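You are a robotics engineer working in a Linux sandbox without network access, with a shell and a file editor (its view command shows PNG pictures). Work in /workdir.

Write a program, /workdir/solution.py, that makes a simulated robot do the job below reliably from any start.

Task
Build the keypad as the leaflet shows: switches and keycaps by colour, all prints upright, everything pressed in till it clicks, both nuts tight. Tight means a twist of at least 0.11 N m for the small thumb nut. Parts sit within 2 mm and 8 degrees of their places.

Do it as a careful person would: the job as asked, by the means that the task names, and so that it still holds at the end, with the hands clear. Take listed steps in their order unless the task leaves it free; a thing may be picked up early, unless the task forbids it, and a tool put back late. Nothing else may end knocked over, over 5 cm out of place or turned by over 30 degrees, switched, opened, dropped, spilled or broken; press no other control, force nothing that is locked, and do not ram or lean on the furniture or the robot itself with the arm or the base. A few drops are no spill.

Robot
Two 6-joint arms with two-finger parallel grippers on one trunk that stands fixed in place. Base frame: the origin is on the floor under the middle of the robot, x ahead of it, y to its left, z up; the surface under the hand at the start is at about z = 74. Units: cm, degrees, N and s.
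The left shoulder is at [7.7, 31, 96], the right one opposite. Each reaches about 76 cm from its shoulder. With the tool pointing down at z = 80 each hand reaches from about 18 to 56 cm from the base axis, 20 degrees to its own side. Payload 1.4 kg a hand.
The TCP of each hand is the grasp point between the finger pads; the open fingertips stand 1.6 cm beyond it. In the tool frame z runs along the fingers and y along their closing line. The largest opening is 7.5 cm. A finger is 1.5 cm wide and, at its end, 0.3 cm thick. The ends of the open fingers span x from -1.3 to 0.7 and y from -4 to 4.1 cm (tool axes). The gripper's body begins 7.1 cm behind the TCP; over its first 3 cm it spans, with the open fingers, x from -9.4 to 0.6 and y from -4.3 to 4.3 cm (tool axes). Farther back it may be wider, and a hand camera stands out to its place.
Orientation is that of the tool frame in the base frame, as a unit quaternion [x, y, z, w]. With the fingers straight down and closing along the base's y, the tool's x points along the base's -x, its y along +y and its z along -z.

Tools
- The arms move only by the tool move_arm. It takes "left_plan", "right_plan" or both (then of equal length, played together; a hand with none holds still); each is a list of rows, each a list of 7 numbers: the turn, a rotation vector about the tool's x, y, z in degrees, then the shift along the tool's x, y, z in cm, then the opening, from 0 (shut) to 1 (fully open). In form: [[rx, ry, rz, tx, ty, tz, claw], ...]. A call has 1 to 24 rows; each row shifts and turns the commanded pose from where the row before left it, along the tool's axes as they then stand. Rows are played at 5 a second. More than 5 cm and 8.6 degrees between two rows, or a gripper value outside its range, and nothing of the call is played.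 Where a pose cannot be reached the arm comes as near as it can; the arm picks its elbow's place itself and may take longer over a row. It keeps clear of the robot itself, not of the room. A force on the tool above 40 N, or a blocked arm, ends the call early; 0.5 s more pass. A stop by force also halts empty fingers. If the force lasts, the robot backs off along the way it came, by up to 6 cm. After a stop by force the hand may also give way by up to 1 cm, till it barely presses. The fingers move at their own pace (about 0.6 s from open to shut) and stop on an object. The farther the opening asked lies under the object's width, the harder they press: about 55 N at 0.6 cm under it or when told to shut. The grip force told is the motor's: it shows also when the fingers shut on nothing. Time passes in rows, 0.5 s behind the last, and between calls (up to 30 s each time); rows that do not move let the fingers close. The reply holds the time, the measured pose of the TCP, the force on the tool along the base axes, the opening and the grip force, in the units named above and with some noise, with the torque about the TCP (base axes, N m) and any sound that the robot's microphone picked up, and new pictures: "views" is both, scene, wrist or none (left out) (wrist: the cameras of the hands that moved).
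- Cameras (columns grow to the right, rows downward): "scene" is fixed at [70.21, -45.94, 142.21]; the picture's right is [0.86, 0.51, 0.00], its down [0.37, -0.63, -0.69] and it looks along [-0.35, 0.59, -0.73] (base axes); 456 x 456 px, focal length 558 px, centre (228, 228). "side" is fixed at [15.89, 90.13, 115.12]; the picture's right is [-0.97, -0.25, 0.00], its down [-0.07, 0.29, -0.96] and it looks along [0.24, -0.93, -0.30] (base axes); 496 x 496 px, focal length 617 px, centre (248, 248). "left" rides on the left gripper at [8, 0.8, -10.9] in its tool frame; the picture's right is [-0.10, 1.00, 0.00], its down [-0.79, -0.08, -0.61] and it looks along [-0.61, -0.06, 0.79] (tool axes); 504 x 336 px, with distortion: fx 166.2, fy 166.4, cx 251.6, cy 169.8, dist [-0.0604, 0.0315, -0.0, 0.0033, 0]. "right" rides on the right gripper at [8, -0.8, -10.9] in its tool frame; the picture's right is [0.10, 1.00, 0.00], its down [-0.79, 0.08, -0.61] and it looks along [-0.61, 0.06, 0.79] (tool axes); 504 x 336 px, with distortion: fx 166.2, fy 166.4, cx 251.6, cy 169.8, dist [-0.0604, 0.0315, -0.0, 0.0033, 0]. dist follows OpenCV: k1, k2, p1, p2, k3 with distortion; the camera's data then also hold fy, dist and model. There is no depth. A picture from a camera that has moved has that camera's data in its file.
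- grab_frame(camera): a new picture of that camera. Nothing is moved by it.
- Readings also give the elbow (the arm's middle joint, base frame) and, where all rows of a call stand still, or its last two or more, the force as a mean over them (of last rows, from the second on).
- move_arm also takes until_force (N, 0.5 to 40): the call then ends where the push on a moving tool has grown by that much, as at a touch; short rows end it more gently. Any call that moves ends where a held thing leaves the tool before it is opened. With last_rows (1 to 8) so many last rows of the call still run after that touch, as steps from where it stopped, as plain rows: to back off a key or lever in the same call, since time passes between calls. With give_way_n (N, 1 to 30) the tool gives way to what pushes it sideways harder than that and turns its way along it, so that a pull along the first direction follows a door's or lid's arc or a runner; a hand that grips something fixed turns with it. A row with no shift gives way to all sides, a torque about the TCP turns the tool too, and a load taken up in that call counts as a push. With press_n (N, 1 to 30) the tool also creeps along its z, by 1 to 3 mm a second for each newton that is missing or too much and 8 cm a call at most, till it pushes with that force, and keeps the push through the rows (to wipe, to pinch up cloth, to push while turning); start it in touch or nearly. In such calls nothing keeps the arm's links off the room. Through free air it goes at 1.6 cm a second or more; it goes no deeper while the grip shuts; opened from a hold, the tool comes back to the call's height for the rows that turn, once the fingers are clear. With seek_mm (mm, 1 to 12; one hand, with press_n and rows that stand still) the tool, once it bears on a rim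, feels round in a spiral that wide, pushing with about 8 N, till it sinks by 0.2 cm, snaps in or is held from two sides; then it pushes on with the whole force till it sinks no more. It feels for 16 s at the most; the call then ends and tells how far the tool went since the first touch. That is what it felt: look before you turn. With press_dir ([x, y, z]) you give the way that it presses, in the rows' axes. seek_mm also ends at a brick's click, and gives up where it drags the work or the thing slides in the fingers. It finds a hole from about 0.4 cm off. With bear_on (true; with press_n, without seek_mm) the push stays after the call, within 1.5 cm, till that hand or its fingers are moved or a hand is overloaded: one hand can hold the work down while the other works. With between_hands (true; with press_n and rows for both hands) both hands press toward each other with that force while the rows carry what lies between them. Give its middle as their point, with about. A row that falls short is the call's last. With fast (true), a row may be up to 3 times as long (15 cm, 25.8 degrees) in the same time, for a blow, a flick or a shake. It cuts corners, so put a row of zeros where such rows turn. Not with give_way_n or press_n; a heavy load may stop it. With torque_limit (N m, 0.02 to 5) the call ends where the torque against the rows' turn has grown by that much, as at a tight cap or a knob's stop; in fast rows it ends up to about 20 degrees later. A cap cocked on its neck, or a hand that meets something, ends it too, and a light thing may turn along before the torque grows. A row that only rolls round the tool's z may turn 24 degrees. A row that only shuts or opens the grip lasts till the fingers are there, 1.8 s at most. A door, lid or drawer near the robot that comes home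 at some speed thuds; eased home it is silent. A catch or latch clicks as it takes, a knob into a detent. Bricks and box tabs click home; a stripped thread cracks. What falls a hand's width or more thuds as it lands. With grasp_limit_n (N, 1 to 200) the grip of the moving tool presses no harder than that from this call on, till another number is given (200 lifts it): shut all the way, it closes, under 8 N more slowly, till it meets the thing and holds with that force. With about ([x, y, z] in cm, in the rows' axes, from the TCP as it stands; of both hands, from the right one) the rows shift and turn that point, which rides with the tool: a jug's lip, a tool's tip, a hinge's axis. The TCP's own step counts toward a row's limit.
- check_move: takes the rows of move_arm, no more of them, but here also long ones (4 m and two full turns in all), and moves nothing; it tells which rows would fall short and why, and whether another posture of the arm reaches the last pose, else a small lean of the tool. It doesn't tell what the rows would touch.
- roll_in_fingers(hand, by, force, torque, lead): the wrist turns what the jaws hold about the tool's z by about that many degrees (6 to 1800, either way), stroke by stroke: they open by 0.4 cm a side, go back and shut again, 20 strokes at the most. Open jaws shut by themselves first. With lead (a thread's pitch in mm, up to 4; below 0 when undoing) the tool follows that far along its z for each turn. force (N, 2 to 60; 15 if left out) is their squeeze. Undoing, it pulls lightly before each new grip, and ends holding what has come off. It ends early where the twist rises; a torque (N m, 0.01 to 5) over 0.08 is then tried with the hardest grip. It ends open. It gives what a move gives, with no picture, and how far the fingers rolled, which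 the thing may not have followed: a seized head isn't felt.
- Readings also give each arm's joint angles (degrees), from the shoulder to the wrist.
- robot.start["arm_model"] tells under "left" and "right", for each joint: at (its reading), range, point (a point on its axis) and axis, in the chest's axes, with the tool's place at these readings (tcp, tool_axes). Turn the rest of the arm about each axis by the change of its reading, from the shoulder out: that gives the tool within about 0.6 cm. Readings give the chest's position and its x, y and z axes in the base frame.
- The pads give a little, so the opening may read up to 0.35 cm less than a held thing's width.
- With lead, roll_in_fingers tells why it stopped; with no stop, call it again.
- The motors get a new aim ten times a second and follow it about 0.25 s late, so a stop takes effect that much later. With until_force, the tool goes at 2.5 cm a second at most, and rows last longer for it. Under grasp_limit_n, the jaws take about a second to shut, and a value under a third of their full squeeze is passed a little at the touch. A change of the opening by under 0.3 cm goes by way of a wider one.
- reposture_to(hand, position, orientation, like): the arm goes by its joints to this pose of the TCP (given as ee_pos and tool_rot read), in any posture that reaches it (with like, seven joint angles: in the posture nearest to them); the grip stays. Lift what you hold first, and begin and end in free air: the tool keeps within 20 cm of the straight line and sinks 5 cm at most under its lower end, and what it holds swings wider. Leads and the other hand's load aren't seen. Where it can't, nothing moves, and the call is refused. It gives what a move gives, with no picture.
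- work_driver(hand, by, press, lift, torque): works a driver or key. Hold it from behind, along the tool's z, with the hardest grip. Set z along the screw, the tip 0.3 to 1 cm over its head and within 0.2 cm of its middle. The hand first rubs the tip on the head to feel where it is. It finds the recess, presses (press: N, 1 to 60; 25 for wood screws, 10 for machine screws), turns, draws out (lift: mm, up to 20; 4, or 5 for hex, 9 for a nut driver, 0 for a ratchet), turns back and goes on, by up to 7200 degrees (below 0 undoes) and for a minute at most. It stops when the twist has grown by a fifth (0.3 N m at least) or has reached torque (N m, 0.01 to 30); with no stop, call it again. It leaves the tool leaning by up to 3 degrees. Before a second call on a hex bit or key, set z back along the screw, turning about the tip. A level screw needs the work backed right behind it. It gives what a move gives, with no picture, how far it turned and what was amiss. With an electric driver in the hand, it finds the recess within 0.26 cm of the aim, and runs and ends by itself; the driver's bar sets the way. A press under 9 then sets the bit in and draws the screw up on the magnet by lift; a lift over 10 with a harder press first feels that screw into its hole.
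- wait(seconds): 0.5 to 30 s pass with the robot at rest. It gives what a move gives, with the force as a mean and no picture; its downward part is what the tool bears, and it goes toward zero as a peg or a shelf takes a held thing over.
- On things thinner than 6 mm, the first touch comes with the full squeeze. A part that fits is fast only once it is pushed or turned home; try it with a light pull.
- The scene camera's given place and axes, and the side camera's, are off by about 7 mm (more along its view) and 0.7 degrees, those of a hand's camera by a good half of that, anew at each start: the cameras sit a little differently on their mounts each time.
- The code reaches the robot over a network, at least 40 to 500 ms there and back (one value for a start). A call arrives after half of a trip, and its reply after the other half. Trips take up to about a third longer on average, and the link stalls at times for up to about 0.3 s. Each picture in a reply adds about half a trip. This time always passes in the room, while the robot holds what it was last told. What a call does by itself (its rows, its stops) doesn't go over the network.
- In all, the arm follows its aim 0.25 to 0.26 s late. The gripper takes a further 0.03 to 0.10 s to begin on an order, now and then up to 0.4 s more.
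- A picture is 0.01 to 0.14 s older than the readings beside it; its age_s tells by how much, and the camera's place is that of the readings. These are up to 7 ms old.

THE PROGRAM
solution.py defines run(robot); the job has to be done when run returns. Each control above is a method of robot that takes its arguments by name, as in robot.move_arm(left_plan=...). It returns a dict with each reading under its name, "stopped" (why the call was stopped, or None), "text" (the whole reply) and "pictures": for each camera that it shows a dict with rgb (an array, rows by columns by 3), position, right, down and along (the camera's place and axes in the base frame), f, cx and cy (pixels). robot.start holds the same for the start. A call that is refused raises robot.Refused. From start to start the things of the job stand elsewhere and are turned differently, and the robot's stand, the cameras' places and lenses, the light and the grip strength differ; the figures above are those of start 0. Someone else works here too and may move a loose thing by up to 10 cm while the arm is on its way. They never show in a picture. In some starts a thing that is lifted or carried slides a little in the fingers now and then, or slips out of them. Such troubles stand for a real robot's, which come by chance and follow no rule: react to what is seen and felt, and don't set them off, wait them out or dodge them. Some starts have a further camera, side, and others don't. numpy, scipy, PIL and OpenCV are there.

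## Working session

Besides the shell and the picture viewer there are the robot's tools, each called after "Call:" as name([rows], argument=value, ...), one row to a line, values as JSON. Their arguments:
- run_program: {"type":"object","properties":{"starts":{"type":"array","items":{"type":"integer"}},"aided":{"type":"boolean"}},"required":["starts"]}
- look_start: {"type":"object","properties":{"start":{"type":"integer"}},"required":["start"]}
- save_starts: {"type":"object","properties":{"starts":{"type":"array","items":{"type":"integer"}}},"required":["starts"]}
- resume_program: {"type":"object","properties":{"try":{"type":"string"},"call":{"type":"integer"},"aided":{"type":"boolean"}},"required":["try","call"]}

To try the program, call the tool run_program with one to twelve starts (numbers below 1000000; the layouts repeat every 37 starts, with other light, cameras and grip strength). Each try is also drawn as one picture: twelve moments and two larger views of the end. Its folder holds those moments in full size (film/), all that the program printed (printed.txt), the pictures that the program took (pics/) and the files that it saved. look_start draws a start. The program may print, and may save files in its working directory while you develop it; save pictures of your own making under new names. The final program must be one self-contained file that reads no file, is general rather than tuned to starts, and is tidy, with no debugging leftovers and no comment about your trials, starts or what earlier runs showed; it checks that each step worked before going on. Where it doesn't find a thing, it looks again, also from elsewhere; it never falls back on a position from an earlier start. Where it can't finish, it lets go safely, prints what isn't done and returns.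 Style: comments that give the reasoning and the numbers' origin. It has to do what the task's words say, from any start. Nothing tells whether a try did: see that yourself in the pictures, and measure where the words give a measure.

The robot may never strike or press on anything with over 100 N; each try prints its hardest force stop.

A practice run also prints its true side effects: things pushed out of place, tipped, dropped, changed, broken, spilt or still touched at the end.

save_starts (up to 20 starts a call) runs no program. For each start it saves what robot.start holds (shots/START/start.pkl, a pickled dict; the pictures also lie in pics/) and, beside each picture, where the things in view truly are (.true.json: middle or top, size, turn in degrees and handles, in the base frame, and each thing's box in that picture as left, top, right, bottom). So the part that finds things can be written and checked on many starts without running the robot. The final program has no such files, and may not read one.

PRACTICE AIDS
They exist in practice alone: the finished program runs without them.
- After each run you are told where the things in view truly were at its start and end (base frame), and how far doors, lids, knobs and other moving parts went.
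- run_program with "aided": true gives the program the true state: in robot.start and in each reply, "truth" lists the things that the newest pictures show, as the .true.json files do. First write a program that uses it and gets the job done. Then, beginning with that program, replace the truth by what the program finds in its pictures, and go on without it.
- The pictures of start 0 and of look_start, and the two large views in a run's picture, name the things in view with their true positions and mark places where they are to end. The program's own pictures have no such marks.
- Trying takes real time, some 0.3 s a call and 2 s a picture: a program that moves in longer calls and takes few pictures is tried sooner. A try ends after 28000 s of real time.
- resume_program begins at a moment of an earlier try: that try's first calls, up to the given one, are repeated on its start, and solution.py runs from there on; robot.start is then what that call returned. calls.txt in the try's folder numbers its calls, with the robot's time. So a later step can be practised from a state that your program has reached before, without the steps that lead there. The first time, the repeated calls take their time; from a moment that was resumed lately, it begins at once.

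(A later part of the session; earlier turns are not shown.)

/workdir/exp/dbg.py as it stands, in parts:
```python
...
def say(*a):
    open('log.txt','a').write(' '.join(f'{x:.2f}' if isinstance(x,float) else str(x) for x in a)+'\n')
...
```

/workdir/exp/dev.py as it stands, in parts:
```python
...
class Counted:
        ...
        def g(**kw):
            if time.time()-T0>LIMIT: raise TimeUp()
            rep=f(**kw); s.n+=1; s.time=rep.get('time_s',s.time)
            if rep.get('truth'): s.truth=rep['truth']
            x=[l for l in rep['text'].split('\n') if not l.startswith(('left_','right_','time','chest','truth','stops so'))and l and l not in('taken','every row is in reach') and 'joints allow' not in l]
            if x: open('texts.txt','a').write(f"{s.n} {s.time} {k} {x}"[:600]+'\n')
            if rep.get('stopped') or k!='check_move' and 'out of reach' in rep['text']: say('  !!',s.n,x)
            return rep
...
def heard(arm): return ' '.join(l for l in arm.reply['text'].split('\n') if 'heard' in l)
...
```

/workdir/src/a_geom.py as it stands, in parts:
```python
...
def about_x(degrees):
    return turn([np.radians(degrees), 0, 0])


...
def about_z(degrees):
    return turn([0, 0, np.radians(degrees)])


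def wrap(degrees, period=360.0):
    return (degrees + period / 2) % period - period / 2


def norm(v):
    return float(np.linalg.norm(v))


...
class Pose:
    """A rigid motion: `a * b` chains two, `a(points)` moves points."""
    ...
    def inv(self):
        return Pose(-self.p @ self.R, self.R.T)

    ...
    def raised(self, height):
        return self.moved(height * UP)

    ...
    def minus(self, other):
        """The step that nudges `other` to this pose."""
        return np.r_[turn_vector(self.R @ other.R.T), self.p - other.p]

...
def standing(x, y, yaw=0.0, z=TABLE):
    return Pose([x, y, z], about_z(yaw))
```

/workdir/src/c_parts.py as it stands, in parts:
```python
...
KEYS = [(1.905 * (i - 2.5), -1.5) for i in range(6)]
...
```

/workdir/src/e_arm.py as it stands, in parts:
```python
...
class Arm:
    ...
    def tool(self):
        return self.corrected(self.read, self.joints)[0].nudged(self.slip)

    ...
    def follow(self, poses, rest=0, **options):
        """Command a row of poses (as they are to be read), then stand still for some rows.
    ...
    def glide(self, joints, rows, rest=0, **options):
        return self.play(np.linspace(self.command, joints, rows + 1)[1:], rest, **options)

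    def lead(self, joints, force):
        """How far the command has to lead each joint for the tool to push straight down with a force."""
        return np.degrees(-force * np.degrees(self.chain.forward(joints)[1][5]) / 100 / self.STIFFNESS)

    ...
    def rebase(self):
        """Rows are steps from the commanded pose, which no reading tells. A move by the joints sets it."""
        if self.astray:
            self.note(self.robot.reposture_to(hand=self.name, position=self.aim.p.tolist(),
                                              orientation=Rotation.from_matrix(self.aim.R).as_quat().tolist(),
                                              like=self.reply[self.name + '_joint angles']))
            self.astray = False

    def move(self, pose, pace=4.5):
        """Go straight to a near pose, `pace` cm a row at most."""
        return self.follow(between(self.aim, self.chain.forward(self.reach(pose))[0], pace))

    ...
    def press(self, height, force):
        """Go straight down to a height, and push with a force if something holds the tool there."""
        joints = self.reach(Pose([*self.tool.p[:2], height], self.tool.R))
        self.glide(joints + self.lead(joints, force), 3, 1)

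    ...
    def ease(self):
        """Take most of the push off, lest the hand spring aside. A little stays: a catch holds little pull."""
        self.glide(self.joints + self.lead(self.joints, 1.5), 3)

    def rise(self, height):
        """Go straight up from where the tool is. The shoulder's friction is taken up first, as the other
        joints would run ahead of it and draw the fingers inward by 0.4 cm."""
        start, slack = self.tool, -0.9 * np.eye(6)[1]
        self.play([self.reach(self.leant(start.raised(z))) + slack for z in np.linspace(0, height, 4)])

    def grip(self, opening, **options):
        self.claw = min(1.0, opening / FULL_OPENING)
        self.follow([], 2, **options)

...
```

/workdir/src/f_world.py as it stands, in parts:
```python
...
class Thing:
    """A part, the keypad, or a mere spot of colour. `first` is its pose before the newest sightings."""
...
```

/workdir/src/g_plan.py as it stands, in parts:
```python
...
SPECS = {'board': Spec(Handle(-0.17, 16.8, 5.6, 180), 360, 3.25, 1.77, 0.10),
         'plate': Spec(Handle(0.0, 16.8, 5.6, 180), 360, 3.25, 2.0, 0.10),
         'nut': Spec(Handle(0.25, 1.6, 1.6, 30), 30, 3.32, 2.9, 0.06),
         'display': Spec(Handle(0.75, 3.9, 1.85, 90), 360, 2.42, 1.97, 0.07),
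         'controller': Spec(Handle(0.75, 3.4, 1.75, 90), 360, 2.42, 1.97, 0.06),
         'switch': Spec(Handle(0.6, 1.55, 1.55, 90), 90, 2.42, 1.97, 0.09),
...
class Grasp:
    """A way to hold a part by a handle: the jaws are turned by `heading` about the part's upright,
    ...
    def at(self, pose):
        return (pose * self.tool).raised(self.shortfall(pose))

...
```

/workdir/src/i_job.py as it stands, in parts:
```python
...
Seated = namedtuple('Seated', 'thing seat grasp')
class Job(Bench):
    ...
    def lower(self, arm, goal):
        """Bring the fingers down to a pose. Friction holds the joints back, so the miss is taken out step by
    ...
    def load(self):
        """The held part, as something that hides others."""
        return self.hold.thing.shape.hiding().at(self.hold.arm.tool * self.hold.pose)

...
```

```bash
cd /workdir; cat src/h_bench.py; sed -n '684,692p' runs/026_start28/calls.txt | cut -c1-200; ls runs/026_start28; cat exp/dbg.py build.sh
```

```text
# ---------------------------------------------------------------- moving about and looking

CRUISE = TABLE + 8.7    # with the TCP so high, a held part passes 2 cm over the finished keypad
# Where each hand first looks from: x, y toward its own side, z, roll and lean. The postures differ
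# widely, so that the joints' errors can be told apart.
SURVEY = [(30, 26, 91, 0, 0), (44, 23, 90, 70, 0), (46, 12, 87, -80, 0), (41, 3, 87, 0, 0),
          (31, 5, 87, 75, 0), (36, 12, 86, -20, 24), (27, 15, 89, -60, 0)]


class Bench:
    """The two arms at the table, and what they know of it."""

    def __init__(self, robot):
        self.ear = Ear()
        self.arms = [Arm(robot, side, self.ear) for side in ('left', 'right')]
        self.terrain, self.world, self.busy = Terrain(), None, None
        self.pad = Thing('base', Pose(), 'black')       # it takes on the shape of all that is put on it
        self.wanted = [('board', 'green'), ('plate', 'white'), *SMALL_PARTS]    # the parts that lie about
        self.clues, self.covered, self.decoys = [], [], []      # where things were lost, hidden or falsely found

    def travel(self, arm, goal, opening=None, load=np.zeros((0, 3))):
        """Go up, across and down to a pose. load: the corners of a held part, in tool axes.
        The way across goes by the joints, so it stays within reach."""
        if self.busy not in (None, arm):
            self.park(self.busy)
        self.busy = arm
        arm.rebase()
        if opening:
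            arm.claw = opening / FULL_OPENING
        hand = np.vstack([hand_points(FULL_OPENING), load])

        def lift(pose):
            return max(0, min(max(CRUISE - pose.p[2], self.terrain.lift(pose(hand))), TABLE + 17 - pose.p[2]))
        first, last = (arm.reach(arm.leant(pose.raised(lift(pose)))) for pose in (arm.tool, goal))
        pace = np.array([10, 8, 10, 14, 14, 18]) * (0.55 if len(load) else 1)    # degrees a row; gently with a part
        path = np.linspace(first, last, 2 + int(np.max(abs(last - first) / pace)))
        for joints in path[1:-1]:
            told, J = arm.chain.forward(joints)
            joints[1] += lift(arm.corrected(told, joints)[0]) / J[5, 1]

        def out(pose):
            """The robot keeps its hands off its body, but knows nothing of a long part in them."""
            return pose.moved([np.max(SLAB_FRONT + 2 - pose(load)[:, 0], initial=0), 0, 0])
        across, end = [out(arm.chain.forward(joints)[0]) for joints in path], arm.chain.forward(arm.reach(goal))[0]
        poses = [*between(arm.aim, out(arm.aim), 1), *between(out(arm.aim), across[0], 3.5), *across, across[-1],
                 *between(across[-1], out(end), 2.5), *between(out(end), end, 1)]
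        if not arm.follow(poses, fast=True):
            raise Trouble(f'the {arm.name} arm was stopped on its way')

    def park(self, arm):
        self.busy = None
        self.travel(arm, Pose([24, 38 * arm.side, 94], DOWN), FULL_OPENING)
        self.busy = None

    def allows(self, arm, *poses):
        """Can an arm go through these poses, once the other is out of its way?"""
        if arm.allows(*poses):
            return True
        if self.busy in (None, arm):
            return False
        self.park(self.busy)
        return arm.allows(*poses)

    def survey(self):
        """Look over the table with both hands, calibrate them by that, and list what lies there."""
        for arm in self.arms:
            self.park(arm)
        shots = []
        for arm in self.arms:
            for x, y, z, roll, lean in SURVEY:
                p = np.array([x, arm.side * y, z])
                R = about_z(arm.bearing(p)) @ about_y(-lean) @ about_z(arm.side * roll) @ DOWN
                with suppress(Trouble):
                    self.travel(arm, arm.leant(Pose(p, R)))
                shots.append(arm.shoot())
            own = shots[-len(SURVEY):]
            share = arm.find_mount(own)
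            say('mount', arm.name, share)  #D
            arm.table_colour = table_colour(own)
            for shot in own:
                shot.locate()
                shot.mask_gripper()
        # The views of the middle go first, as they share the most spots.
        self.world = calibrate(self.arms, [shots[k + first] for first in (0, 7) for k in (3, 4, 5, 2, 1, 6, 0)])
        self.adopt(shots)
        self.update(shots)
        for thing in self.world.things:
            thing.sure &= thing.kind in LONG_PARTS or not self.terrain.crowded(thing.pose.p)

    def sight(self, shot, thing, reach, load):
        """The fit of a known thing in a picture, if it shows well there."""
        long = thing.kind in LONG_PARTS
        seen = shot.pose.inv()(thing.pose.p)
        if norm(seen) > 2.8 * (shot.pose.p[2] - TABLE) or not (long or seen[2] > 3 and shot.clear(shot.pixels(seen), 0)):
            return None
        others = joined(t.shape.hiding().at(t.pose) for t in self.world.things if t is not thing
                        and norm(t.pose.p - thing.pose.p) < 5 + 9 * long + 9 * (t.kind in LONG_PARTS))
        fit = Fit([shot], thing.shape, thing.pose, np.minimum(thing.spread, [0.03, 0.03, 0.1, 0.4, 0.4, 0.2])
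                  + [0.003, 0.003, 0, 0, 0, 0.05], reach, others + load + SLAB)
        if long: shot.long[thing.kind] = (round(fit.share, 2), fit.count)  #D
        return fit if fit.share > 0.45 and (fit.count > 40 if long else fit.in_view > 0.5) else None

    def update(self, shots, load=NOTHING):
        """Bring the map up to date with new pictures. Tells which things they show."""
        for shot in shots: shot.long = {}  #D
        for reach in (6, 2):
            fits = [(shot, thing, self.sight(shot, thing, reach, load)) for shot in shots for thing in self.world.things]
            fits = [(shot, thing, fit) for shot, thing, fit in fits if fit]
            self.world.adjust([Sighting(shot, thing, fit.pose, fit.info, fit.pull) for shot, thing, fit in fits],
                              keep=reach == 2)
        for shot, thing, fit in fits:
            if fit.in_view > 0.9:
                vote(shot, thing, thing.turns())
        for shot in shots:
            self.terrain.carve(shot, self.world.things)
            keep(self, shot, fits)  #D
        return [thing for _, thing, _ in fits]

    def look(self, arm, thing=None, load=NOTHING):
        """Take a picture, above all of one thing. Returns it, and whether that thing is where it was."""
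        shot = arm.shoot()
        for other in self.world.things:
            # Anything may have been nudged; the thing in question is to follow this picture alone.
            self.world.loosen(other, np.minimum(other.spread, [0.01, 0.01, 0.02, 0.15, 0.15, 0.05])
                              * (other.spread > 0.01) * (1 if other is thing else 0.1))
        shown = self.update([shot], load)
        arm.slip = shot.slip
        return shot, thing in shown

    def view(self, place, roll=0, height=CRUISE, thing=None):
        """Look at a place from above, with the nearer hand if it can."""
        for arm in sorted(self.arms, key=lambda arm: norm(place[:2] - arm.shoulder[:2])):
            outward = about_z(arm.bearing(np.r_[place[:2], 0]))
            p = arm.shoulder + outward[:, 0] * np.clip(norm(place[:2] - arm.shoulder[:2]) - 4, 27, 54)
            pose = Pose([max(p[0], 28), p[1], height], outward @ about_z(roll) @ DOWN)
            with suppress(Trouble):
                pose = arm.leant(pose.raised(min(8, self.terrain.lift(pose(hand_points(FULL_OPENING))))))
                if self.allows(arm, pose):
                    self.travel(arm, pose, FULL_OPENING)
                    break
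        return self.look(self.busy or self.arms[0], thing)

    def missing(self):
        missing = list(self.wanted)
        for thing in self.world.things:
            if thing is not self.pad:
                missing.remove((thing.kind, thing.colour))
        return missing

    def adopt(self, shots):
        """Add to the map what some new pictures show of the things that are missing."""
        long = [Thing(kind, Pose(), colour) for kind, colour in self.missing()[::-1] if kind in LONG_PARTS]
        for thing in long + [self.pad] * (self.pad not in self.world.things):
            pose = find_long(shots, thing, [t.pose for t in self.world.things if t.kind in LONG_PARTS
                                            and (t is not self.pad or len(shots) > 3)])
            say('  adopt', thing.name, pose and ps(pose))  #D
            if pose:
                thing.pose = pose if thing is not self.pad else standing(*pose.p[:2], pose.yaw)
                thing.sure = True
                self.world.add(thing)
        small = [part for part in self.missing() if part[0] not in LONG_PARTS]
        for score, thing in find_small(shots, small, self.world.things) if small else ():
            decoy = any(name == thing.name and norm(p - thing.pose.p) < 1.5 for name, p in self.decoys)
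            if score > (0.75 if decoy else 0.4) and (thing.kind, thing.colour) in self.missing():
                thing.sure = score > 0.8 and not (len(shots) < 3 and self.terrain.crowded(thing.pose.p))
                self.world.add(thing)
                if len(shots) < 14 or score < 0.8: say('  adopt', thing.name, ps(thing.pose), float(score))  #D
        if len(shots) == 14: say('  missing', self.missing())  #D

    def confirm(self, thing, shot, shown):
        """Is the thing what and where it was taken to be? If not, the map is put right by this picture."""
        if shown and thing.kind not in LONG_PARTS:
            score, found = identify([shot], thing.pose.p)
            say('  identify', thing.name, '->', found and found.name, float(score), 'votes', thing.votes)  #D
            shown = score > 0.35 and (found.name == thing.name or score < 0.6)
        if not shown:
            say('  NOT THERE', thing.name, ps(thing.pose), shot.long)  #D
            self.world.drop(thing)
            self.clues.insert(0, thing.pose.p)
            self.decoys.append((thing.name, thing.pose.p))
            self.adopt([shot])
        thing.sure = shown or thing.sure and thing in self.world.things
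        return thing in self.world.things and shown

    def search(self, place, turn=0):
        self.adopt([self.view(place, turn + roll, CRUISE + 3)[0] for roll in (-35, 35)])

    def find(self, kind, colour, near):
        """A thing of this kind, the nearest to a point. If none is known, look where things were last
        seen, then over the whole table, and once more from other sides."""
        grid = [np.array([self.terrain.edge + x, y * side]) for side, ys in ((1, (8, 26)), (-1, (26, 8)))
                for y in ys for x in (10, 28, 42)[::1 if y == 8 else -1]]
        for place, turn in [*product(self.clues[:2] + self.covered, [0]), *product(grid, [0]), *product(grid, [50]), (None, 0)]:
            for _ in range(4):
                known = [t for t in self.world.things if t.kind == kind and (t is self.pad or t.colour == colour)]
                thing = min(known, key=lambda t: norm(t.pose.p - near) + 50 * (not t.sure), default=None)
                if thing and (thing.sure or self.confirm(thing, *self.view(thing.pose.p, thing=thing))):
                    return thing
            if place is not None:
                say('  search', kind, colour, place, turn)  #D
                self.search(place, turn)
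        raise NotFound(f'the {colour} {kind} is nowhere to be seen')
684 1040.1 s move_arm
685 1041.3 s move_arm
686 1042.1 s move_arm
687 1043.5 s move_arm
688 1044.3 s move_arm
689 1046.5 s move_arm
690 1047.3 s move_arm
691 1048.4 s move_arm
692 1049.4 s move_arm
calls.txt
dev.pkl
film
film.png
log.txt
pics
printed.txt
solution.py
texts.txt
import pickle,time,os
np.set_printoptions(precision=2, suppress=True, linewidth=170)
def kind_of(name):
    for k,w in(('base','base'),('board','board'),('plate','plate'),('nut','nut'),('knob','knob'),('display','display'),('controller','controller'),('switch','key switch'),('cap','keycap')):
        if w in name: return k
def draw(shot,items,sc=2,crop=None):
    im=cv2.resize(shot.rgb[:,:,::-1].astype(np.uint8),None,fx=sc,fy=sc,interpolation=cv2.INTER_CUBIC)
    for sh,pose,*col in items:
        s=sh.seen_from(pose.inv()(shot.pose.p)); u=shot.project(pose(s[:,:3]))
        for a in u[shot.clear(u)]: cv2.circle(im,tuple(np.round((a+0.5)*sc-0.5).astype(int)),0 if sc<4 else 1,col[0] if col else(255,0,255),-1)
    return im if crop is None else im[crop[1]*sc:crop[3]*sc,crop[0]*sc:crop[2]*sc]
def truth_things(T):
    return [Thing(kind_of(t['name']),standing(*t['centre'][:2],t['yaw'],t['foot_top_z'][0]),t['name'].split()[0] if 'key' in t['name'].split()[1][:3] else None) for t in T if kind_of(t['name'])]
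def say(*a):
    open('log.txt','a').write(' '.join(f'{x:.2f}' if isinstance(x,float) else str(x) for x in a)+'\n')
def ps(P): return f'[{P.p[0]:.2f} {P.p[1]:.2f} {P.p[2]:.2f} yaw {P.yaw:.1f} tilt {P.tilt:.1f}]'
#!/bin/bash
# dev build: ./build.sh [extra files]; final build: ./build.sh final
cd /workdir
if [ "$1" = final ]; then cat $(ls src/*.py | LC_ALL=C sort) | grep -v '#D$' > solution.py
else cat $(ls src/*.py | LC_ALL=C sort) exp/dbg.py exp/dev.py "$@" > solution.py; fi
python -m py_compile solution.py
```

```bash
cd /workdir; cat > exp/x2.py <<'EOF'
def restore(robot,run,n):
    D=pickle.load(open(f'/workdir/runs/{run}/dev.pkl','rb')); robot.start={**D['model'],**robot.start}
    robot=Counted(robot); job=Job(robot)
    for arm in job.arms:
        s=[s for s in D['shots'] if s['n']<=n and s['arm']==arm.name][-1]; arm.errors=s['errors']; arm.slip=s['slip']
    s=[s for s in D['shots'] if s['n']<=n][-1]; t=[t for t in s['things'] if t[0]=='base'][0]; job.pad.pose=Pose(t[2],t[3])
    return job,[a for a in job.arms if a.name==s['arm']][0]
def true(job,arm,words):
    arm.robot.move_arm(**{arm.name+'_plan':[[0]*6+[arm.claw]]},views='wrist'); T=arm.robot.truth; B=[t for t in T if t['name']=='keypad base'][0]; B=standing(*B['centre'][:2],B['yaw'])
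    say('  TRUE',[(t['name'],B.inv()(t['centre'])[:2].round(1).tolist(),round(t['foot_top_z'][0]-74,2),round(wrap(t['yaw']-B.yaw)),t['tilt']) for t in T if words in t['name']])
def run(robot):
    job,arm=restore(robot,'026_start28',688); arm.rebase(); true(job,arm,'yellow')
    pose=job.pad.pose*Pose([*KEYS[2],3.1]); g=Grasp(arm,SPECS['cap'].handle,0,0)
    gs=[Grasp(arm,SPECS['cap'].handle,h,0) for h in(0,180)]; g=min(gs,key=lambda g:norm(g.at(pose).minus(arm.tool)[:3]))
    arm.claw=2.9/7.5; arm.move(g.at(pose).raised(2.5)); job.lower(arm,g.at(pose).raised(0.2)); arm.grip(0,grasp_limit_n=200); say('gripped',arm.opening,heard(arm))
    z=arm.tool.p[2]; xy=arm.tool.p[:2]
    def presses(fs):
        for f in fs:
            arm.press(z-0.2,f); say('  press',f,arm.tool.p[2]-z,arm.tool.p[:2]-xy,arm.force,heard(arm))
            if 'snap' in heard(arm): return True
    ok=presses((5,9,14,20,28))
    arm.ease(); true(job,arm,'yellow')
    for h in(0.25,0.5):
        if ok: break
        q=arm.joints.copy()
        for f in range(0,12):
            arm.glide(q+arm.lead(q,-f),1,1); say('   pull',f,'rose',float(arm.tool.p[2]-z),'F',arm.force,heard(arm))
            if arm.tool.p[2]-z>h-0.15: break
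        true(job,arm,'yellow'); ok=presses((5,9,14,20)); arm.ease(); true(job,arm,'yellow')
    arm.grip(2.9); say('open',heard(arm)); arm.rise(2.5); true(job,arm,'key')
EOF
./build.sh exp/x2.py
```

```text
(no output)
```

Call:
resume_program(try="026_start28", call=688, aided=true)

```text
start 28: the program ran to its end; ended at 1090 s after 41 calls; force stops 0; side effects: none; picture: runs/027_start28/film.png
truly, at the start (base frame, cm): keypad base middle [41.4, 4.3, 75.7], turned -87.0 degrees; keypad circuit board middle [24.7, 1.8, 76.2], turned -118.0 degrees; switch plate middle [33.4, -15.6, 75.4], turned -20.0 degrees; small thumb nut middle [55.8, 18.7, 74.5], turned 94.0 degrees; black knob middle [56.8, 25.2, 74.7], turned -171.0 degrees; small thumb nut middle [56.9, -17.0, 74.5], turned -64.0 degrees; black knob middle [53.9, 3.8, 74.7], turned -172.0 degrees; blue display module middle [58.1, -3.8, 74.6], turned 145.0 degrees; purple controller module middle [52.1, -1.4, 74.8], turned -144.0 degrees; blue key switch middle [52.6, 22.7, 74.8], turned 138.0 degrees; blue keycap middle [51.2, -7.7, 74.5], turned -50.0 degrees; green key switch middle [37.2, 19.3, 74.8], turned 95.0 degrees; green keycap middle [34.7, -10.0, 74.5], turned -79.0 degrees; yellow key switch middle [50.1, 13.9, 74.8], turned 116.0 degrees; yellow keycap middle [35.6, -6.2, 74.5], turned 81.0 degrees; orange key switch middle [44.3, 16.7, 74.8], turned -110.0 degrees
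truly, at the end (base frame, cm): keypad base middle [41.4, 4.3, 75.7], turned -87.0 degrees; keypad circuit board middle [41.4, 4.3, 76.8], turned -87.0 degrees; switch plate middle [41.4, 4.3, 76.2], turned -87.0 degrees; small thumb nut middle [39.5, 11.6, 77.0], turned 86.0 degrees; black knob middle [56.8, 25.2, 74.7], turned -171.0 degrees; small thumb nut middle [36.5, -3.6, 74.5], turned -42.0 degrees; black knob middle [53.9, 3.8, 74.7], turned -172.0 degrees; blue display module middle [42.8, 6.6, 76.6], turned -86.0 degrees; purple controller module middle [43.0, 2.1, 76.8], turned -87.0 degrees; blue key switch middle [39.6, 9.0, 76.7], turned 3.0 degrees; blue keycap middle [39.6, 9.0, 77.7], turned -87.0 degrees; green key switch middle [39.7, 7.1, 76.7], turned 93.0 degrees; green keycap middle [39.7, 7.1, 77.7], turned -87.0 degrees; yellow key switch middle [39.8, 5.2, 76.7], turned 3.0 degrees; yellow keycap middle [39.8, 5.2, 77.7], turned -88.0 degrees; orange key switch middle [44.3, 16.7, 74.8], turned -110.0 degrees
```

```bash
cd /workdir; cat runs/027_start28/log.txt | cut -c1-250
```

```text
  TRUE [('yellow key switch', [-1.0, -1.5], 2.1, 90, 0), ('yellow keycap', [-1.0, -1.5], 3.3, 0, 0)]
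  lowered 0 [-0.23  0.1   0.13] [ 0.01 -0.07 -0.01]
gripped 1.70 
  press 5 -0.17 [ 0.01 -0.03] [ 0.6 -1.1  6.7] 
  press 9 -0.24 [-0.02 -0.06] [0.7 0.4 9.7] 
  press 14 -0.29 [-0.04 -0.03] [-0.2 -0.1 13.9] 
  press 20 -0.43 [-0.07 -0.03] [ 0.1 -0.2 18.4] 
  press 28 -0.53 [-0.08 -0.01] [-0.3  0.2 25.3] 
  TRUE [('yellow key switch', [-1.0, -1.6], 2.0, 90, 0), ('yellow keycap', [-1.0, -1.6], 3.1, -1, 0)]
   pull 0 rose -0.08 F [-0.3 -0.2  1.2] 
   pull 1 rose -0.03 F [-0.8  0.  -0.2] 
   pull 2 rose -0.01 F [ 1.2 -0.2 -0.4] 
   pull 3 rose 0.15 F [ 0.4 -0.7 -0.8] 
  TRUE [('yellow key switch', [-1.0, -1.5], 2.1, 90, 0), ('yellow keycap', [-1.0, -1.5], 3.3, -1, 0)]
  press 5 -0.18 [0.08 0.01] [0.2 0.1 5.8] 
  press 9 -0.23 [ 0.04 -0.  ] [ 1.  -0.9  9.6] 
  press 14 -0.32 [ 0.02 -0.01] [-1.4  0.1 13.5] 
  press 20 -0.40 [0.03 0.03] [ 0.7 -0.8 20.4] 
  TRUE [('yellow key switch', [-1.0, -1.5], 2.0, 90, 0), ('yellow keycap', [-1.0, -1.5], 3.1, -1, 0)]
   pull 0 rose -0.08 F [ 0.3 -0.5  1.2] 
   pull 1 rose -0.05 F [-0.6  0.3  0.2] 
   pull 2 rose -0.04 F [-0.1 -0.8 -0.4] 
   pull 3 rose 0.02 F [-0.9  0.2 -1.1] 
   pull 4 rose 0.17 F [-0.2  0.1 -0.7] 
   pull 5 rose 0.40 F [-0.7  0.  -0.8] 
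  TRUE [('yellow key switch', [-1.0, -1.5], 2.4, 90, 0), ('yellow keycap', [-1.0, -1.5], 3.5, -1, 0)]
  press 5 -0.16 [0.07 0.03] [-0.4  0.9  4.1] 
  press 9 -0.25 [ 0.02 -0.03] [ 0.6 -1.6  9.9] 
  press 14 -0.31 [ 0.   -0.01] [ 0.6 -0.3 14.1] 
  press 20 -0.42 [-0.05 -0.06] [-0.4  1.1 18.4] 
  TRUE [('yellow key switch', [-1.0, -1.6], 2.0, 90, 0), ('yellow keycap', [-1.0, -1.6], 3.1, -1, 0)]
open 
  TRUE [('keypad base', [0.0, 0.0], 0.0, 0, 0), ('keypad circuit board', [0.0, 0.0], 1.8, 0, 0), ('blue key switch', [-4.8, -1.6], 2.0, 90, 0), ('blue keycap', [-4.8, -1.6], 3.1, 0, 0), ('green key switch', [-2.9, -1.6], 2.0, -180, 0), ('green keycap
```

```bash
cd /workdir; python - <<'EOF'
s=open('exp/x2.py').read()
a=s.index("    ok=presses((5,9,14,20,28))")
s=s[:a]+'''    presses((6,))
    base=arm.aim; axis=Pose(arm.aim(arm.tool.inv()(pose([0,0,0.3]))))
    def motion(name,poses):
        pops=job.ear.pops
        for k,p in enumerate(poses):
            arm.follow([p],1); say('  ',name,k,np.degrees(arm.read.minus(base)[:3]),arm.read.minus(base)[3:],arm.force,arm.reply[arm.name+'_torque'],arm.opening,heard(arm))
            if job.ear.pops>pops: break
        true(job,arm,'yellow'); arm.follow([base],1); say('back',heard(arm)); true(job,arm,'yellow')
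        return job.ear.pops>pops
    EXP
    presses((5,9,14)); arm.ease()
    arm.grip(2.9); say('open',heard(arm)); arm.rise(2.5); true(job,arm,'yellow')
'''
open('exp/x2.t','w').write(s)
open('exp/x3.py','w').write(s.replace('EXP',"motion('twist',[axis*Pose(R=about_z(a))*axis.inv()*base for a in range(2,22,2)])"))
EOF
./build.sh exp/x3.py
```

```text
(no output)
```

Call:
resume_program(try="026_start28", call=688, aided=true)

```text
start 28: the program ran to its end; ended at 1072 s after 26 calls; force stops 0; side effects: none; picture: runs/028_start28/film.png
truly, at the start (base frame, cm): keypad base middle [41.4, 4.3, 75.7], turned -87.0 degrees; keypad circuit board middle [24.7, 1.8, 76.2], turned -118.0 degrees; switch plate middle [33.4, -15.6, 75.4], turned -20.0 degrees; small thumb nut middle [55.8, 18.7, 74.5], turned 94.0 degrees; black knob middle [56.8, 25.2, 74.7], turned -171.0 degrees; small thumb nut middle [56.9, -17.0, 74.5], turned -64.0 degrees; black knob middle [53.9, 3.8, 74.7], turned -172.0 degrees; blue display module middle [58.1, -3.8, 74.6], turned 145.0 degrees; purple controller module middle [52.1, -1.4, 74.8], turned -144.0 degrees; blue key switch middle [52.6, 22.7, 74.8], turned 138.0 degrees; blue keycap middle [51.2, -7.7, 74.5], turned -50.0 degrees; green key switch middle [37.2, 19.3, 74.8], turned 95.0 degrees; green keycap middle [34.7, -10.0, 74.5], turned -79.0 degrees; yellow key switch middle [50.1, 13.9, 74.8], turned 116.0 degrees; yellow keycap middle [35.6, -6.2, 74.5], turned 81.0 degrees; orange key switch middle [44.3, 16.7, 74.8], turned -110.0 degrees
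truly, at the end (base frame, cm): keypad base middle [41.4, 4.3, 75.7], turned -87.0 degrees; keypad circuit board middle [41.4, 4.3, 76.8], turned -87.0 degrees; switch plate middle [41.4, 4.3, 76.2], turned -87.0 degrees; small thumb nut middle [39.5, 11.6, 77.0], turned 86.0 degrees; black knob middle [56.8, 25.2, 74.7], turned -171.0 degrees; small thumb nut middle [36.5, -3.6, 74.5], turned -42.0 degrees; black knob middle [53.9, 3.8, 74.7], turned -172.0 degrees; blue display module middle [42.8, 6.6, 76.6], turned -86.0 degrees; purple controller module middle [43.0, 2.1, 76.8], turned -87.0 degrees; blue keycap middle [39.6, 9.0, 77.7], turned -87.0 degrees; green keycap middle [39.7, 7.1, 77.7], turned -86.0 degrees; yellow key switch middle [39.8, 5.2, 76.7], turned 3.0 degrees; yellow keycap middle [39.8, 5.2, 77.7], turned -87.0 degrees; orange key switch middle [44.3, 16.7, 74.8], turned -110.0 degrees; orange keycap middle [55.8, -9.2, 74.5], turned -2.0 degrees; red key switch middle [30.8, 17.7, 74.8], turned 35.0 degrees
```

```bash
cd /workdir; cat runs/028_start28/log.txt | cut -c1-200
```

```text
  TRUE [('yellow key switch', [-1.0, -1.5], 2.1, 90, 0), ('yellow keycap', [-1.0, -1.5], 3.3, 0, 0)]
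  lowered 0 [-0.14 -0.13  0.13] [ 0.11 -0.18  0.1 ]
gripped 1.72 
  press 6 -0.23 [-0.01 -0.06] [-1.2 -0.1  4.9] 
   twist 0 [-0.24 -1.69  1.21] [ 0.61 -0.15  1.51] [ 0.6 -0.2  4.8] [0.02, 0.05, 0.0] 1.72 
   twist 1 [-0.19 -1.86  3.33] [ 0.6  -0.15  1.51] [ 1.  -0.6  5.9] [-0.01, 0.04, -0.05] 1.72 
   twist 2 [ 0.08 -1.76  5.11] [ 0.62 -0.2   1.53] [ 0.8 -0.7  4.3] [0.01, 0.02, -0.07] 1.72 
   twist 3 [ 0.04 -1.85  6.74] [ 0.63 -0.16  1.51] [ 1.2 -0.8  6.5] [-0.01, 0.04, -0.02] 1.72 
   twist 4 [-0.33 -1.79  8.54] [ 0.62 -0.15  1.51] [ 0.  -1.2  5.5] [0.0, 0.0, -0.09] 1.72 
   twist 5 [-0.45 -1.8  10.51] [ 0.63 -0.16  1.51] [-0.7  0.9  4.6] [0.02, 0.05, -0.13] 1.72 
   twist 6 [-0.5  -1.89 11.98] [ 0.63 -0.17  1.51] [-0.6 -0.4  5.8] [0.02, 0.03, -0.23] 1.72 
   twist 7 [-0.31 -1.72 13.79] [ 0.64 -0.18  1.53] [0.6 0.  5. ] [0.0, -0.01, -0.23] 1.72 heard: pop
  TRUE [('yellow key switch', [-1.0, -1.6], 1.9, 99, 3), ('yellow keycap', [-1.0, -1.6], 3.1, 13, 4)]
back 
  TRUE [('yellow key switch', [-1.0, -1.6], 1.9, 90, 3), ('yellow keycap', [-1.0, -1.6], 3.1, 0, 3)]
  press 5 -0.25 [0.03 0.  ] [-0.4  0.5  5.1] 
  press 9 -0.28 [-0.01 -0.02] [0.6 0.7 8.6] 
  press 14 -0.39 [-0.02 -0.02] [ 1.  -0.3 12.5] 
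open 
  TRUE [('yellow key switch', [-1.0, -1.6], 2.0, 90, 0), ('yellow keycap', [-1.0, -1.6], 3.1, 0, 0)]
```

```bash
cd /workdir; python - <<'EOF'
s=open('exp/x2.t').read()
poke='''
    arm.ease(); arm.grip(2.9); say('open',heard(arm)); arm.rise(2.5); true(job,arm,'yellow')
    part=Seated(Thing('cap',pose,'yellow'),Pose([*KEYS[2],3.1]),g); job.hold=None
    for _ in range(3):
        job.poke(part,np.array([0.1,0.1,0])*0); true(job,arm,'yellow')
        if job.ear.snaps>job.ear.pops: break
    return
'''
open('exp/x3.py','w').write(s.replace('EXP',"motion('twist',[axis*Pose(R=about_z(a))*axis.inv()*base for a in range(6,22,2)])"+poke))
open('exp/x4.py','w').write(s.replace('EXP',"arm.ease(); arm.rise(0.9); true(job,arm,'yellow'); say('rose',arm.tool.p[2]-z,arm.tool.p[:2]-xy)\n    for _ in range(3): arm.follow([],3)\n    job.lower(arm,Pose([*xy,z+0.2],arm.tool.R)); true(job,arm,'yellow'); presses((5,9,14,20))"+poke))
EOF
./build.sh exp/x3.py
```

```text
(no output)
```

Call:
resume_program(try="026_start28", call=688, aided=true)

```text
start 28: the program ran to its end; ended at 1102 s after 52 calls; force stops 0; side effects: none; picture: runs/029_start28/film.png
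truly, at the start (base frame, cm): keypad base middle [41.4, 4.3, 75.7], turned -87.0 degrees; keypad circuit board middle [24.7, 1.8, 76.2], turned -118.0 degrees; switch plate middle [33.4, -15.6, 75.4], turned -20.0 degrees; small thumb nut middle [55.8, 18.7, 74.5], turned 94.0 degrees; black knob middle [56.8, 25.2, 74.7], turned -171.0 degrees; small thumb nut middle [56.9, -17.0, 74.5], turned -64.0 degrees; black knob middle [53.9, 3.8, 74.7], turned -172.0 degrees; blue display module middle [58.1, -3.8, 74.6], turned 145.0 degrees; purple controller module middle [52.1, -1.4, 74.8], turned -144.0 degrees; blue key switch middle [52.6, 22.7, 74.8], turned 138.0 degrees; blue keycap middle [51.2, -7.7, 74.5], turned -50.0 degrees; green key switch middle [37.2, 19.3, 74.8], turned 95.0 degrees; green keycap middle [34.7, -10.0, 74.5], turned -79.0 degrees; yellow key switch middle [50.1, 13.9, 74.8], turned 116.0 degrees; yellow keycap middle [35.6, -6.2, 74.5], turned 81.0 degrees; orange key switch middle [44.3, 16.7, 74.8], turned -110.0 degrees
truly, at the end (base frame, cm): keypad base middle [41.4, 4.3, 75.7], turned -87.0 degrees; keypad circuit board middle [41.4, 4.3, 76.8], turned -87.0 degrees; switch plate middle [41.4, 4.3, 76.2], turned -87.0 degrees; small thumb nut middle [39.5, 11.6, 77.0], turned 86.0 degrees; black knob middle [56.8, 25.2, 74.7], turned -171.0 degrees; small thumb nut middle [36.5, -3.6, 74.5], turned -42.0 degrees; black knob middle [53.9, 3.8, 74.7], turned -172.0 degrees; blue display module middle [42.8, 6.6, 76.6], turned -86.0 degrees; purple controller module middle [43.0, 2.1, 76.8], turned -87.0 degrees; blue keycap middle [39.6, 9.0, 77.7], turned -87.0 degrees; green keycap middle [39.7, 7.1, 77.7], turned -86.0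 degrees; yellow key switch middle [39.8, 5.2, 76.7], turned 3.0 degrees; yellow keycap middle [39.8, 5.2, 77.7], turned -88.0 degrees; orange key switch middle [44.3, 16.7, 74.8], turned -110.0 degrees; orange keycap middle [55.8, -9.2, 74.5], turned -2.0 degrees; red key switch middle [30.8, 17.7, 74.8], turned 35.0 degrees
```

```bash
cd /workdir; cat runs/029_start28/log.txt | cut -c1-200; ./build.sh exp/x4.py
```

```text
  TRUE [('yellow key switch', [-1.0, -1.5], 2.1, 90, 0), ('yellow keycap', [-1.0, -1.5], 3.3, 0, 0)]
  lowered 0 [0.01 0.04 0.13] [ 0.07 -0.15  0.02]
gripped 1.70 
  press 6 -0.21 [-0.06 -0.07] [-1.3  0.2  5.6] 
   twist 0 [-0.14 -1.77  5.12] [ 0.64 -0.17  1.55] [-0.5  0.   5.4] [0.01, 0.0, -0.07] 1.70 
   twist 1 [-0.26 -1.94  6.66] [ 0.66 -0.18  1.55] [0.1 0.6 6.4] [0.02, 0.01, -0.04] 1.70 
   twist 2 [ 0.02 -1.84  8.79] [ 0.68 -0.16  1.55] [-0.2  0.6  4.2] [-0.01, 0.01, -0.09] 1.70 
   twist 3 [-0.11 -1.84 10.42] [ 0.69 -0.15  1.54] [-1.1  0.6  5.8] [0.02, 0.01, -0.18] 1.70 
   twist 4 [-0.23 -2.01 11.98] [ 0.68 -0.14  1.56] [-0.3  0.5  4.9] [0.0, 0.03, -0.25] 1.70 
   twist 5 [-0.27 -2.09 13.95] [ 0.67 -0.13  1.56] [-0.8  1.1  6.2] [0.03, -0.05, -0.21] 1.70 heard: pop
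  TRUE [('yellow key switch', [-1.0, -1.6], 1.9, 99, 3), ('yellow keycap', [-1.0, -1.6], 3.1, 13, 4)]
back 
  TRUE [('yellow key switch', [-1.0, -1.6], 1.9, 90, 2), ('yellow keycap', [-1.0, -1.6], 3.1, 0, 3)]
open 
  TRUE [('yellow key switch', [-1.0, -1.6], 2.0, 90, 0), ('yellow keycap', [-1.0, -1.6], 3.1, 0, 0)]
  lowered 0 [ 0.11 -0.02  0.13] [-0.02  0.04  0.01]
   poke 8 yellow cap [-0.06  0.11  0.02] F [-0.2 -1.  10. ]  [n 26 t 1071 real 47 cpu 0 loose 1]
   poke 14 yellow cap [-0.06  0.11  0.07] F [ 0.2  0.4 12.8]  [n 27 t 1073 real 51 cpu 0 loose 1]
   poke 20 yellow cap [-0.03  0.08  0.2 ] F [-0.5  1.1 18.9]  [n 28 t 1074 real 53 cpu 0 loose 1]
  TRUE [('yellow key switch', [-1.0, -1.6], 2.0, 90, 0), ('yellow keycap', [-1.0, -1.6], 3.1, 0, 0)]
  lowered 0 [-0.35 -0.37 -0.03] [ 0.22 -0.15  0.19]
  lowered 1 [ 0.03  0.06 -0.04] [-0.08 -0.   -0.07]
   poke 8 yellow cap [0.11 0.05 0.01] F [-1.   0.5  8.6]  [n 38 t 1085 real 70 cpu 0 loose 1]
   poke 14 yellow cap [0.12 0.03 0.11] F [ 0.6 -0.6 14.2]  [n 39 t 1086 real 72 cpu 0 loose 1]
   poke 20 yellow cap [0.13 0.04 0.18] F [-0.4  0.4 17.9]  [n 40 t 1088 real 74 cpu 0 loose 1]
  TRUE [('yellow key switch', [-1.0, -1.6], 2.0, 90, 0), ('yellow keycap', [-1.0, -1.6], 3.1, 0, 0)]
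  lowered 0 [-0.42 -0.45 -0.03] [ 0.14 -0.16  0.03]
   poke 8 yellow cap [ 0.14 -0.1   0.02] F [-0.6  0.5  6.9]  [n 47 t 1095 real 86 cpu 1 loose 1]
   poke 14 yellow cap [ 0.22 -0.03  0.09] F [ 0.   0.7 12.7]  [n 48 t 1097 real 89 cpu 1 loose 1]
   poke 20 yellow cap [0.28 0.04 0.19] F [ 0.7 -0.7 19.8]  [n 49 t 1098 real 92 cpu 1 loose 1]
  TRUE [('yellow key switch', [-1.0, -1.6], 2.0, 90, 0), ('yellow keycap', [-1.0, -1.6], 3.1, -1, 0)]
```

Call:
resume_program(try="026_start28", call=688, aided=true)

```text
start 28: the program ran to its end; ended at 1111 s after 59 calls; force stops 0; side effects: none; picture: runs/030_start28/film.png
truly, at the start (base frame, cm): keypad base middle [41.4, 4.3, 75.7], turned -87.0 degrees; keypad circuit board middle [24.7, 1.8, 76.2], turned -118.0 degrees; switch plate middle [33.4, -15.6, 75.4], turned -20.0 degrees; small thumb nut middle [55.8, 18.7, 74.5], turned 94.0 degrees; black knob middle [56.8, 25.2, 74.7], turned -171.0 degrees; small thumb nut middle [56.9, -17.0, 74.5], turned -64.0 degrees; black knob middle [53.9, 3.8, 74.7], turned -172.0 degrees; blue display module middle [58.1, -3.8, 74.6], turned 145.0 degrees; purple controller module middle [52.1, -1.4, 74.8], turned -144.0 degrees; blue key switch middle [52.6, 22.7, 74.8], turned 138.0 degrees; blue keycap middle [51.2, -7.7, 74.5], turned -50.0 degrees; green key switch middle [37.2, 19.3, 74.8], turned 95.0 degrees; green keycap middle [34.7, -10.0, 74.5], turned -79.0 degrees; yellow key switch middle [50.1, 13.9, 74.8], turned 116.0 degrees; yellow keycap middle [35.6, -6.2, 74.5], turned 81.0 degrees; orange key switch middle [44.3, 16.7, 74.8], turned -110.0 degrees
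truly, at the end (base frame, cm): keypad base middle [41.4, 4.3, 75.7], turned -87.0 degrees; keypad circuit board middle [41.4, 4.3, 76.8], turned -87.0 degrees; switch plate middle [41.4, 4.3, 76.2], turned -87.0 degrees; small thumb nut middle [39.5, 11.6, 77.0], turned 86.0 degrees; black knob middle [56.8, 25.2, 74.7], turned -171.0 degrees; small thumb nut middle [36.5, -3.6, 74.5], turned -42.0 degrees; black knob middle [53.9, 3.8, 74.7], turned -172.0 degrees; blue display module middle [42.8, 6.6, 76.6], turned -86.0 degrees; purple controller module middle [43.0, 2.1, 76.8], turned -87.0 degrees; blue keycap middle [39.6, 9.0, 77.7], turned -87.0 degrees; green keycap middle [39.7, 7.1, 77.7], turned -87.0 degrees; yellow key switch middle [39.9, 5.2, 76.7], turned 3.0 degrees; yellow keycap middle [39.9, 5.2, 77.7], turned -88.0 degrees; orange key switch middle [44.3, 16.7, 74.8], turned -110.0 degrees; orange keycap middle [55.8, -9.2, 74.5], turned -2.0 degrees; red key switch middle [30.8, 17.7, 74.8], turned 35.0 degrees
```

```bash
cd /workdir; cat runs/030_start28/log.txt | cut -c1-200
```

```text
  TRUE [('yellow key switch', [-1.0, -1.5], 2.1, 90, 0), ('yellow keycap', [-1.0, -1.5], 3.3, 0, 0)]
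  lowered 0 [-0.14 -0.13  0.13] [ 0.11 -0.18  0.1 ]
gripped 1.72 
  press 6 -0.24 [-0.02 -0.07] [-1.8  0.4  5.2] 
  TRUE [('yellow key switch', [-1.0, -1.6], 2.6, 90, 4), ('yellow keycap', [-1.0, -1.7], 3.7, -1, 4)]
rose 0.59 [-0.07 -0.05]
  lowered 0 [-0.16 -0.18  0.  ] [ 0.03 -0.01  0.08]
  TRUE [('yellow key switch', [-1.0, -1.6], 2.2, 90, 4), ('yellow keycap', [-1.0, -1.7], 3.4, -1, 4)]
  press 5 -0.26 [-0.   -0.02] [-1.   0.6  3.6] 
  press 9 -0.29 [-0.04 -0.09] [-0.8 -0.5  9. ] 
  press 14 -0.37 [-0.05 -0.07] [-0.4 -0.8 14. ] 
  press 20 -0.45 [-0.11 -0.1 ] [ 0.6 -0.4 19.6] 
open 
  TRUE [('yellow key switch', [-1.0, -1.6], 2.0, 90, 0), ('yellow keycap', [-1.0, -1.6], 3.1, -1, 0)]
  lowered 0 [-0.67 -0.39  0.04] [ 0.08 -0.18  0.07]
   poke 8 yellow cap [ 0.16 -0.1   0.02] F [ 1.6 -0.8 11.1]  [n 32 t 1079 real 56 cpu 1 loose 0]
   poke 14 yellow cap [ 0.25 -0.07  0.13] F [-1.3  0.6 14.3]  [n 33 t 1081 real 60 cpu 1 loose 0]
   poke 20 yellow cap [ 0.29 -0.04  0.19] F [-0.4  0.5 19.2]  [n 34 t 1082 real 63 cpu 1 loose 0]
  TRUE [('yellow key switch', [-1.0, -1.6], 2.0, 90, 0), ('yellow keycap', [-1.0, -1.6], 3.1, -1, 0)]
  lowered 0 [-0.19 -0.36  0.13] [ 0.14 -0.02  0.12]
  lowered 1 [ 0.19  0.07 -0.28] [-0.08 -0.03  0.05]
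   poke 8 yellow cap [0.04 0.09 0.02] F [-1.4  0.7  6.9]  [n 45 t 1094 real 76 cpu 1 loose 0]
   poke 14 yellow cap [0.12 0.14 0.11] F [-0.5  0.4 12.8]  [n 46 t 1095 real 79 cpu 1 loose 0]
   poke 20 yellow cap [0.13 0.11 0.17] F [-0.9 -0.4 17.7]  [n 47 t 1096 real 81 cpu 1 loose 0]
  TRUE [('yellow key switch', [-1.0, -1.6], 2.0, 90, 0), ('yellow keycap', [-1.0, -1.6], 3.1, -1, 0)]
  lowered 0 [-0.57 -0.62 -0.03] [ 0.17 -0.13  0.07]
   poke 8 yellow cap [0.19 0.05 0.01] F [ 0.  -0.3  7.1]  [n 54 t 1104 real 92 cpu 1 loose 0]
   poke 14 yellow cap [0.25 0.06 0.13] F [-0.3  0.5 11.9]  [n 55 t 1106 real 95 cpu 1 loose 0]
   poke 20 yellow cap [0.28 0.08 0.17] F [ 0.1 -0.7 18.3]  [n 56 t 1107 real 99 cpu 1 loose 0]
  TRUE [('yellow key switch', [-1.0, -1.5], 2.0, 90, 0), ('yellow keycap', [-1.0, -1.5], 3.1, -1, 0)]
```

```bash
cd /workdir; python - <<'EOF'
s=open('exp/x2.t').read()
s=s.replace("true(job,arm,'yellow'); arm.follow([base],1)","true(job,arm,' key'); arm.follow([base],1)").replace("for t in T if words in t['name']]","for t in T if words in t['name'] and norm(B.inv()(t['centre'])[:2])<6]")
poke='''
    arm.ease(); arm.rise(0.8); say('rose',heard(arm)); true(job,arm,' key'); job.lower(arm,Pose([*xy,z+0.3],arm.tool.R)); presses((4,)); true(job,arm,'yellow')
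    arm.ease(); arm.grip(2.9); say('open',heard(arm)); arm.rise(2.5); true(job,arm,'yellow')
    part=Seated(Thing('cap',pose,'yellow'),Pose([*KEYS[2],3.1]),g); job.hold=None
    for _ in range(2):
        job.poke(part,np.array([0.1,0.1,0])*0); true(job,arm,'yellow')
    return
'''
open('exp/x3.py','w').write(s.replace('EXP',"motion('twist',[axis*Pose(R=about_z(a))*axis.inv()*base for a in range(6,22,2)])"+poke))
open('exp/x4.py','w').write(s.replace('EXP',"presses((20,)); base=arm.aim; axis=Pose(arm.aim(arm.tool.inv()(pose([0,0,0.0]))),pose.R)\n    motion('tilt',[axis*Pose(R=about_x(a))*axis.inv()*base for a in range(2,20,2)])"+poke))
EOF
./build.sh exp/x3.py
```

```text
(no output)
```

Call:
resume_program(try="026_start28", call=688, aided=true)

```text
start 28: the program ran to its end; ended at 1104 s after 57 calls; force stops 0; side effects: none; picture: runs/031_start28/film.png
truly, at the start (base frame, cm): keypad base middle [41.4, 4.3, 75.7], turned -87.0 degrees; keypad circuit board middle [24.7, 1.8, 76.2], turned -118.0 degrees; switch plate middle [33.4, -15.6, 75.4], turned -20.0 degrees; small thumb nut middle [55.8, 18.7, 74.5], turned 94.0 degrees; black knob middle [56.8, 25.2, 74.7], turned -171.0 degrees; small thumb nut middle [56.9, -17.0, 74.5], turned -64.0 degrees; black knob middle [53.9, 3.8, 74.7], turned -172.0 degrees; blue display module middle [58.1, -3.8, 74.6], turned 145.0 degrees; purple controller module middle [52.1, -1.4, 74.8], turned -144.0 degrees; blue key switch middle [52.6, 22.7, 74.8], turned 138.0 degrees; blue keycap middle [51.2, -7.7, 74.5], turned -50.0 degrees; green key switch middle [37.2, 19.3, 74.8], turned 95.0 degrees; green keycap middle [34.7, -10.0, 74.5], turned -79.0 degrees; yellow key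 switch middle [50.1, 13.9, 74.8], turned 116.0 degrees; yellow keycap middle [35.6, -6.2, 74.5], turned 81.0 degrees; orange key switch middle [44.3, 16.7, 74.8], turned -110.0 degrees
truly, at the end (base frame, cm): keypad base middle [41.4, 4.3, 75.7], turned -87.0 degrees; keypad circuit board middle [41.4, 4.3, 76.8], turned -87.0 degrees; switch plate middle [41.4, 4.3, 76.2], turned -87.0 degrees; small thumb nut middle [39.5, 11.6, 77.0], turned 86.0 degrees; black knob middle [56.8, 25.2, 74.7], turned -171.0 degrees; small thumb nut middle [36.5, -3.6, 74.5], turned -42.0 degrees; black knob middle [53.9, 3.8, 74.7], turned -172.0 degrees; blue display module middle [42.8, 6.6, 76.6], turned -86.0 degrees; purple controller module middle [43.0, 2.1, 76.8], turned -87.0 degrees; blue keycap middle [39.6, 9.0, 77.7], turned -87.0 degrees; green keycap middle [39.7, 7.1, 77.7], turned -87.0 degrees; yellow key switch middle [39.8, 5.2, 76.7], turned 2.0 degrees; yellow keycap middle [39.8, 5.2, 77.7], turned -88.0 degrees; orange key switch middle [44.3, 16.7, 74.8], turned -110.0 degrees; orange keycap middle [55.8, -9.2, 74.5], turned -2.0 degrees; red key switch middle [30.8, 17.7, 74.8], turned 35.0 degrees
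```

```bash
cd /workdir; cat runs/031_start28/log.txt | cut -c1-330; ./build.sh exp/x4.py
```

```text
  TRUE [('yellow key switch', [-1.0, -1.5], 2.1, 90, 0), ('yellow keycap', [-1.0, -1.5], 3.3, 0, 0)]
  lowered 0 [-0.24  0.27 -0.04] [ 0.01 -0.04 -0.07]
gripped 1.70 
  press 6 -0.20 [-0.02 -0.08] [-1.9  0.8  6.3] 
   twist 0 [-0.18 -1.86  4.96] [ 0.67 -0.14  1.58] [-1.8  0.5  4.8] [0.04, 0.0, -0.06] 1.70 
   twist 1 [ 0.02 -1.85  6.83] [ 0.68 -0.14  1.58] [0.3 0.9 5.6] [0.02, -0.01, -0.07] 1.70 
   twist 2 [-0.19 -1.95  8.72] [ 0.7  -0.12  1.58] [1.1 0.4 4.9] [0.01, 0.0, -0.13] 1.70 
   twist 3 [-0.23 -2.04 10.19] [ 0.71 -0.11  1.57] [-1.2  0.1  4.8] [0.05, -0.01, -0.15] 1.70 
   twist 4 [-0.12 -1.95 12.22] [ 0.71 -0.12  1.58] [-0.3  0.5  4.3] [0.02, -0.05, -0.17] 1.70 heard: pop
  TRUE [('blue keycap', [-4.8, -1.6], 3.1, 0, 0), ('green keycap', [-2.9, -1.6], 3.1, 1, 0), ('yellow key switch', [-1.0, -1.6], 2.0, 98, 1), ('yellow keycap', [-1.0, -1.6], 3.1, 11, 1)]
back 
  TRUE [('yellow key switch', [-1.0, -1.6], 2.0, 91, 0), ('yellow keycap', [-1.0, -1.6], 3.1, 0, 0)]
rose 
  TRUE [('blue keycap', [-4.8, -1.6], 3.1, 0, 0), ('green keycap', [-2.9, -1.6], 3.1, 1, 0), ('yellow key switch', [-1.0, -1.5], 2.5, 91, 1), ('yellow keycap', [-1.0, -1.5], 3.7, 0, 1)]
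  lowered 0 [ 0.07  0.08 -0.09] [-0.01 -0.06 -0.04]
  press 4 -0.09 [-0.01  0.02] [-1.3  0.   4. ] 
  TRUE [('yellow key switch', [-1.0, -1.6], 2.0, 91, 1), ('yellow keycap', [-1.0, -1.6], 3.2, 0, 1)]
open 
  TRUE [('yellow key switch', [-1.0, -1.6], 2.1, 89, 0), ('yellow keycap', [-1.0, -1.6], 3.3, -1, 0)]
  lowered 0 [-0.04 -0.19  0.13] [ 0.02 -0.03  0.13]
  lowered 1 [ 0.11 -0.02  0.13] [-0.05  0.11 -0.09]
   poke 8 yellow cap [-0.09  0.22 -0.01] F [-0.1 -0.1  6. ]  [n 36 t 1081 real 69 cpu 1 loose 1]
   poke 14 yellow cap [-0.07  0.22  0.11] F [-0.9  0.7 12.6]  [n 37 t 1082 real 72 cpu 1 loose 1]
   poke 20 yellow cap [-0.05  0.2   0.19] F [-0.1 -0.2 20.2]  [n 38 t 1084 real 75 cpu 1 loose 1]
  TRUE [('yellow key switch', [-1.0, -1.6], 2.0, 89, 0), ('yellow keycap', [-1.0, -1.6], 3.1, -1, 0)]
  lowered 0 [-0.42 -0.45 -0.19] [ 0.13 -0.18  0.04]
  lowered 1 [ 0.11 -0.02 -0.2 ] [ 0.05 -0.09  0.33]
  lowered 2 [0.26 0.15 0.29] [-0.1   0.13 -0.09]
   poke 8 yellow cap [0.08 0.08 0.02] F [ 1.1 -1.6 10.3]  [n 52 t 1098 real 92 cpu 1 loose 1]
   poke 14 yellow cap [0.06 0.05 0.09] F [ 0.2  0.1 13.9]  [n 53 t 1099 real 95 cpu 1 loose 1]
   poke 20 yellow cap [0.09 0.06 0.2 ] F [-0.9  0.6 17.4]  [n 54 t 1101 real 99 cpu 1 loose 1]
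  TRUE [('yellow key switch', [-1.0, -1.6], 2.0, 89, 0), ('yellow keycap', [-1.0, -1.6], 3.1, -1, 0)]
```

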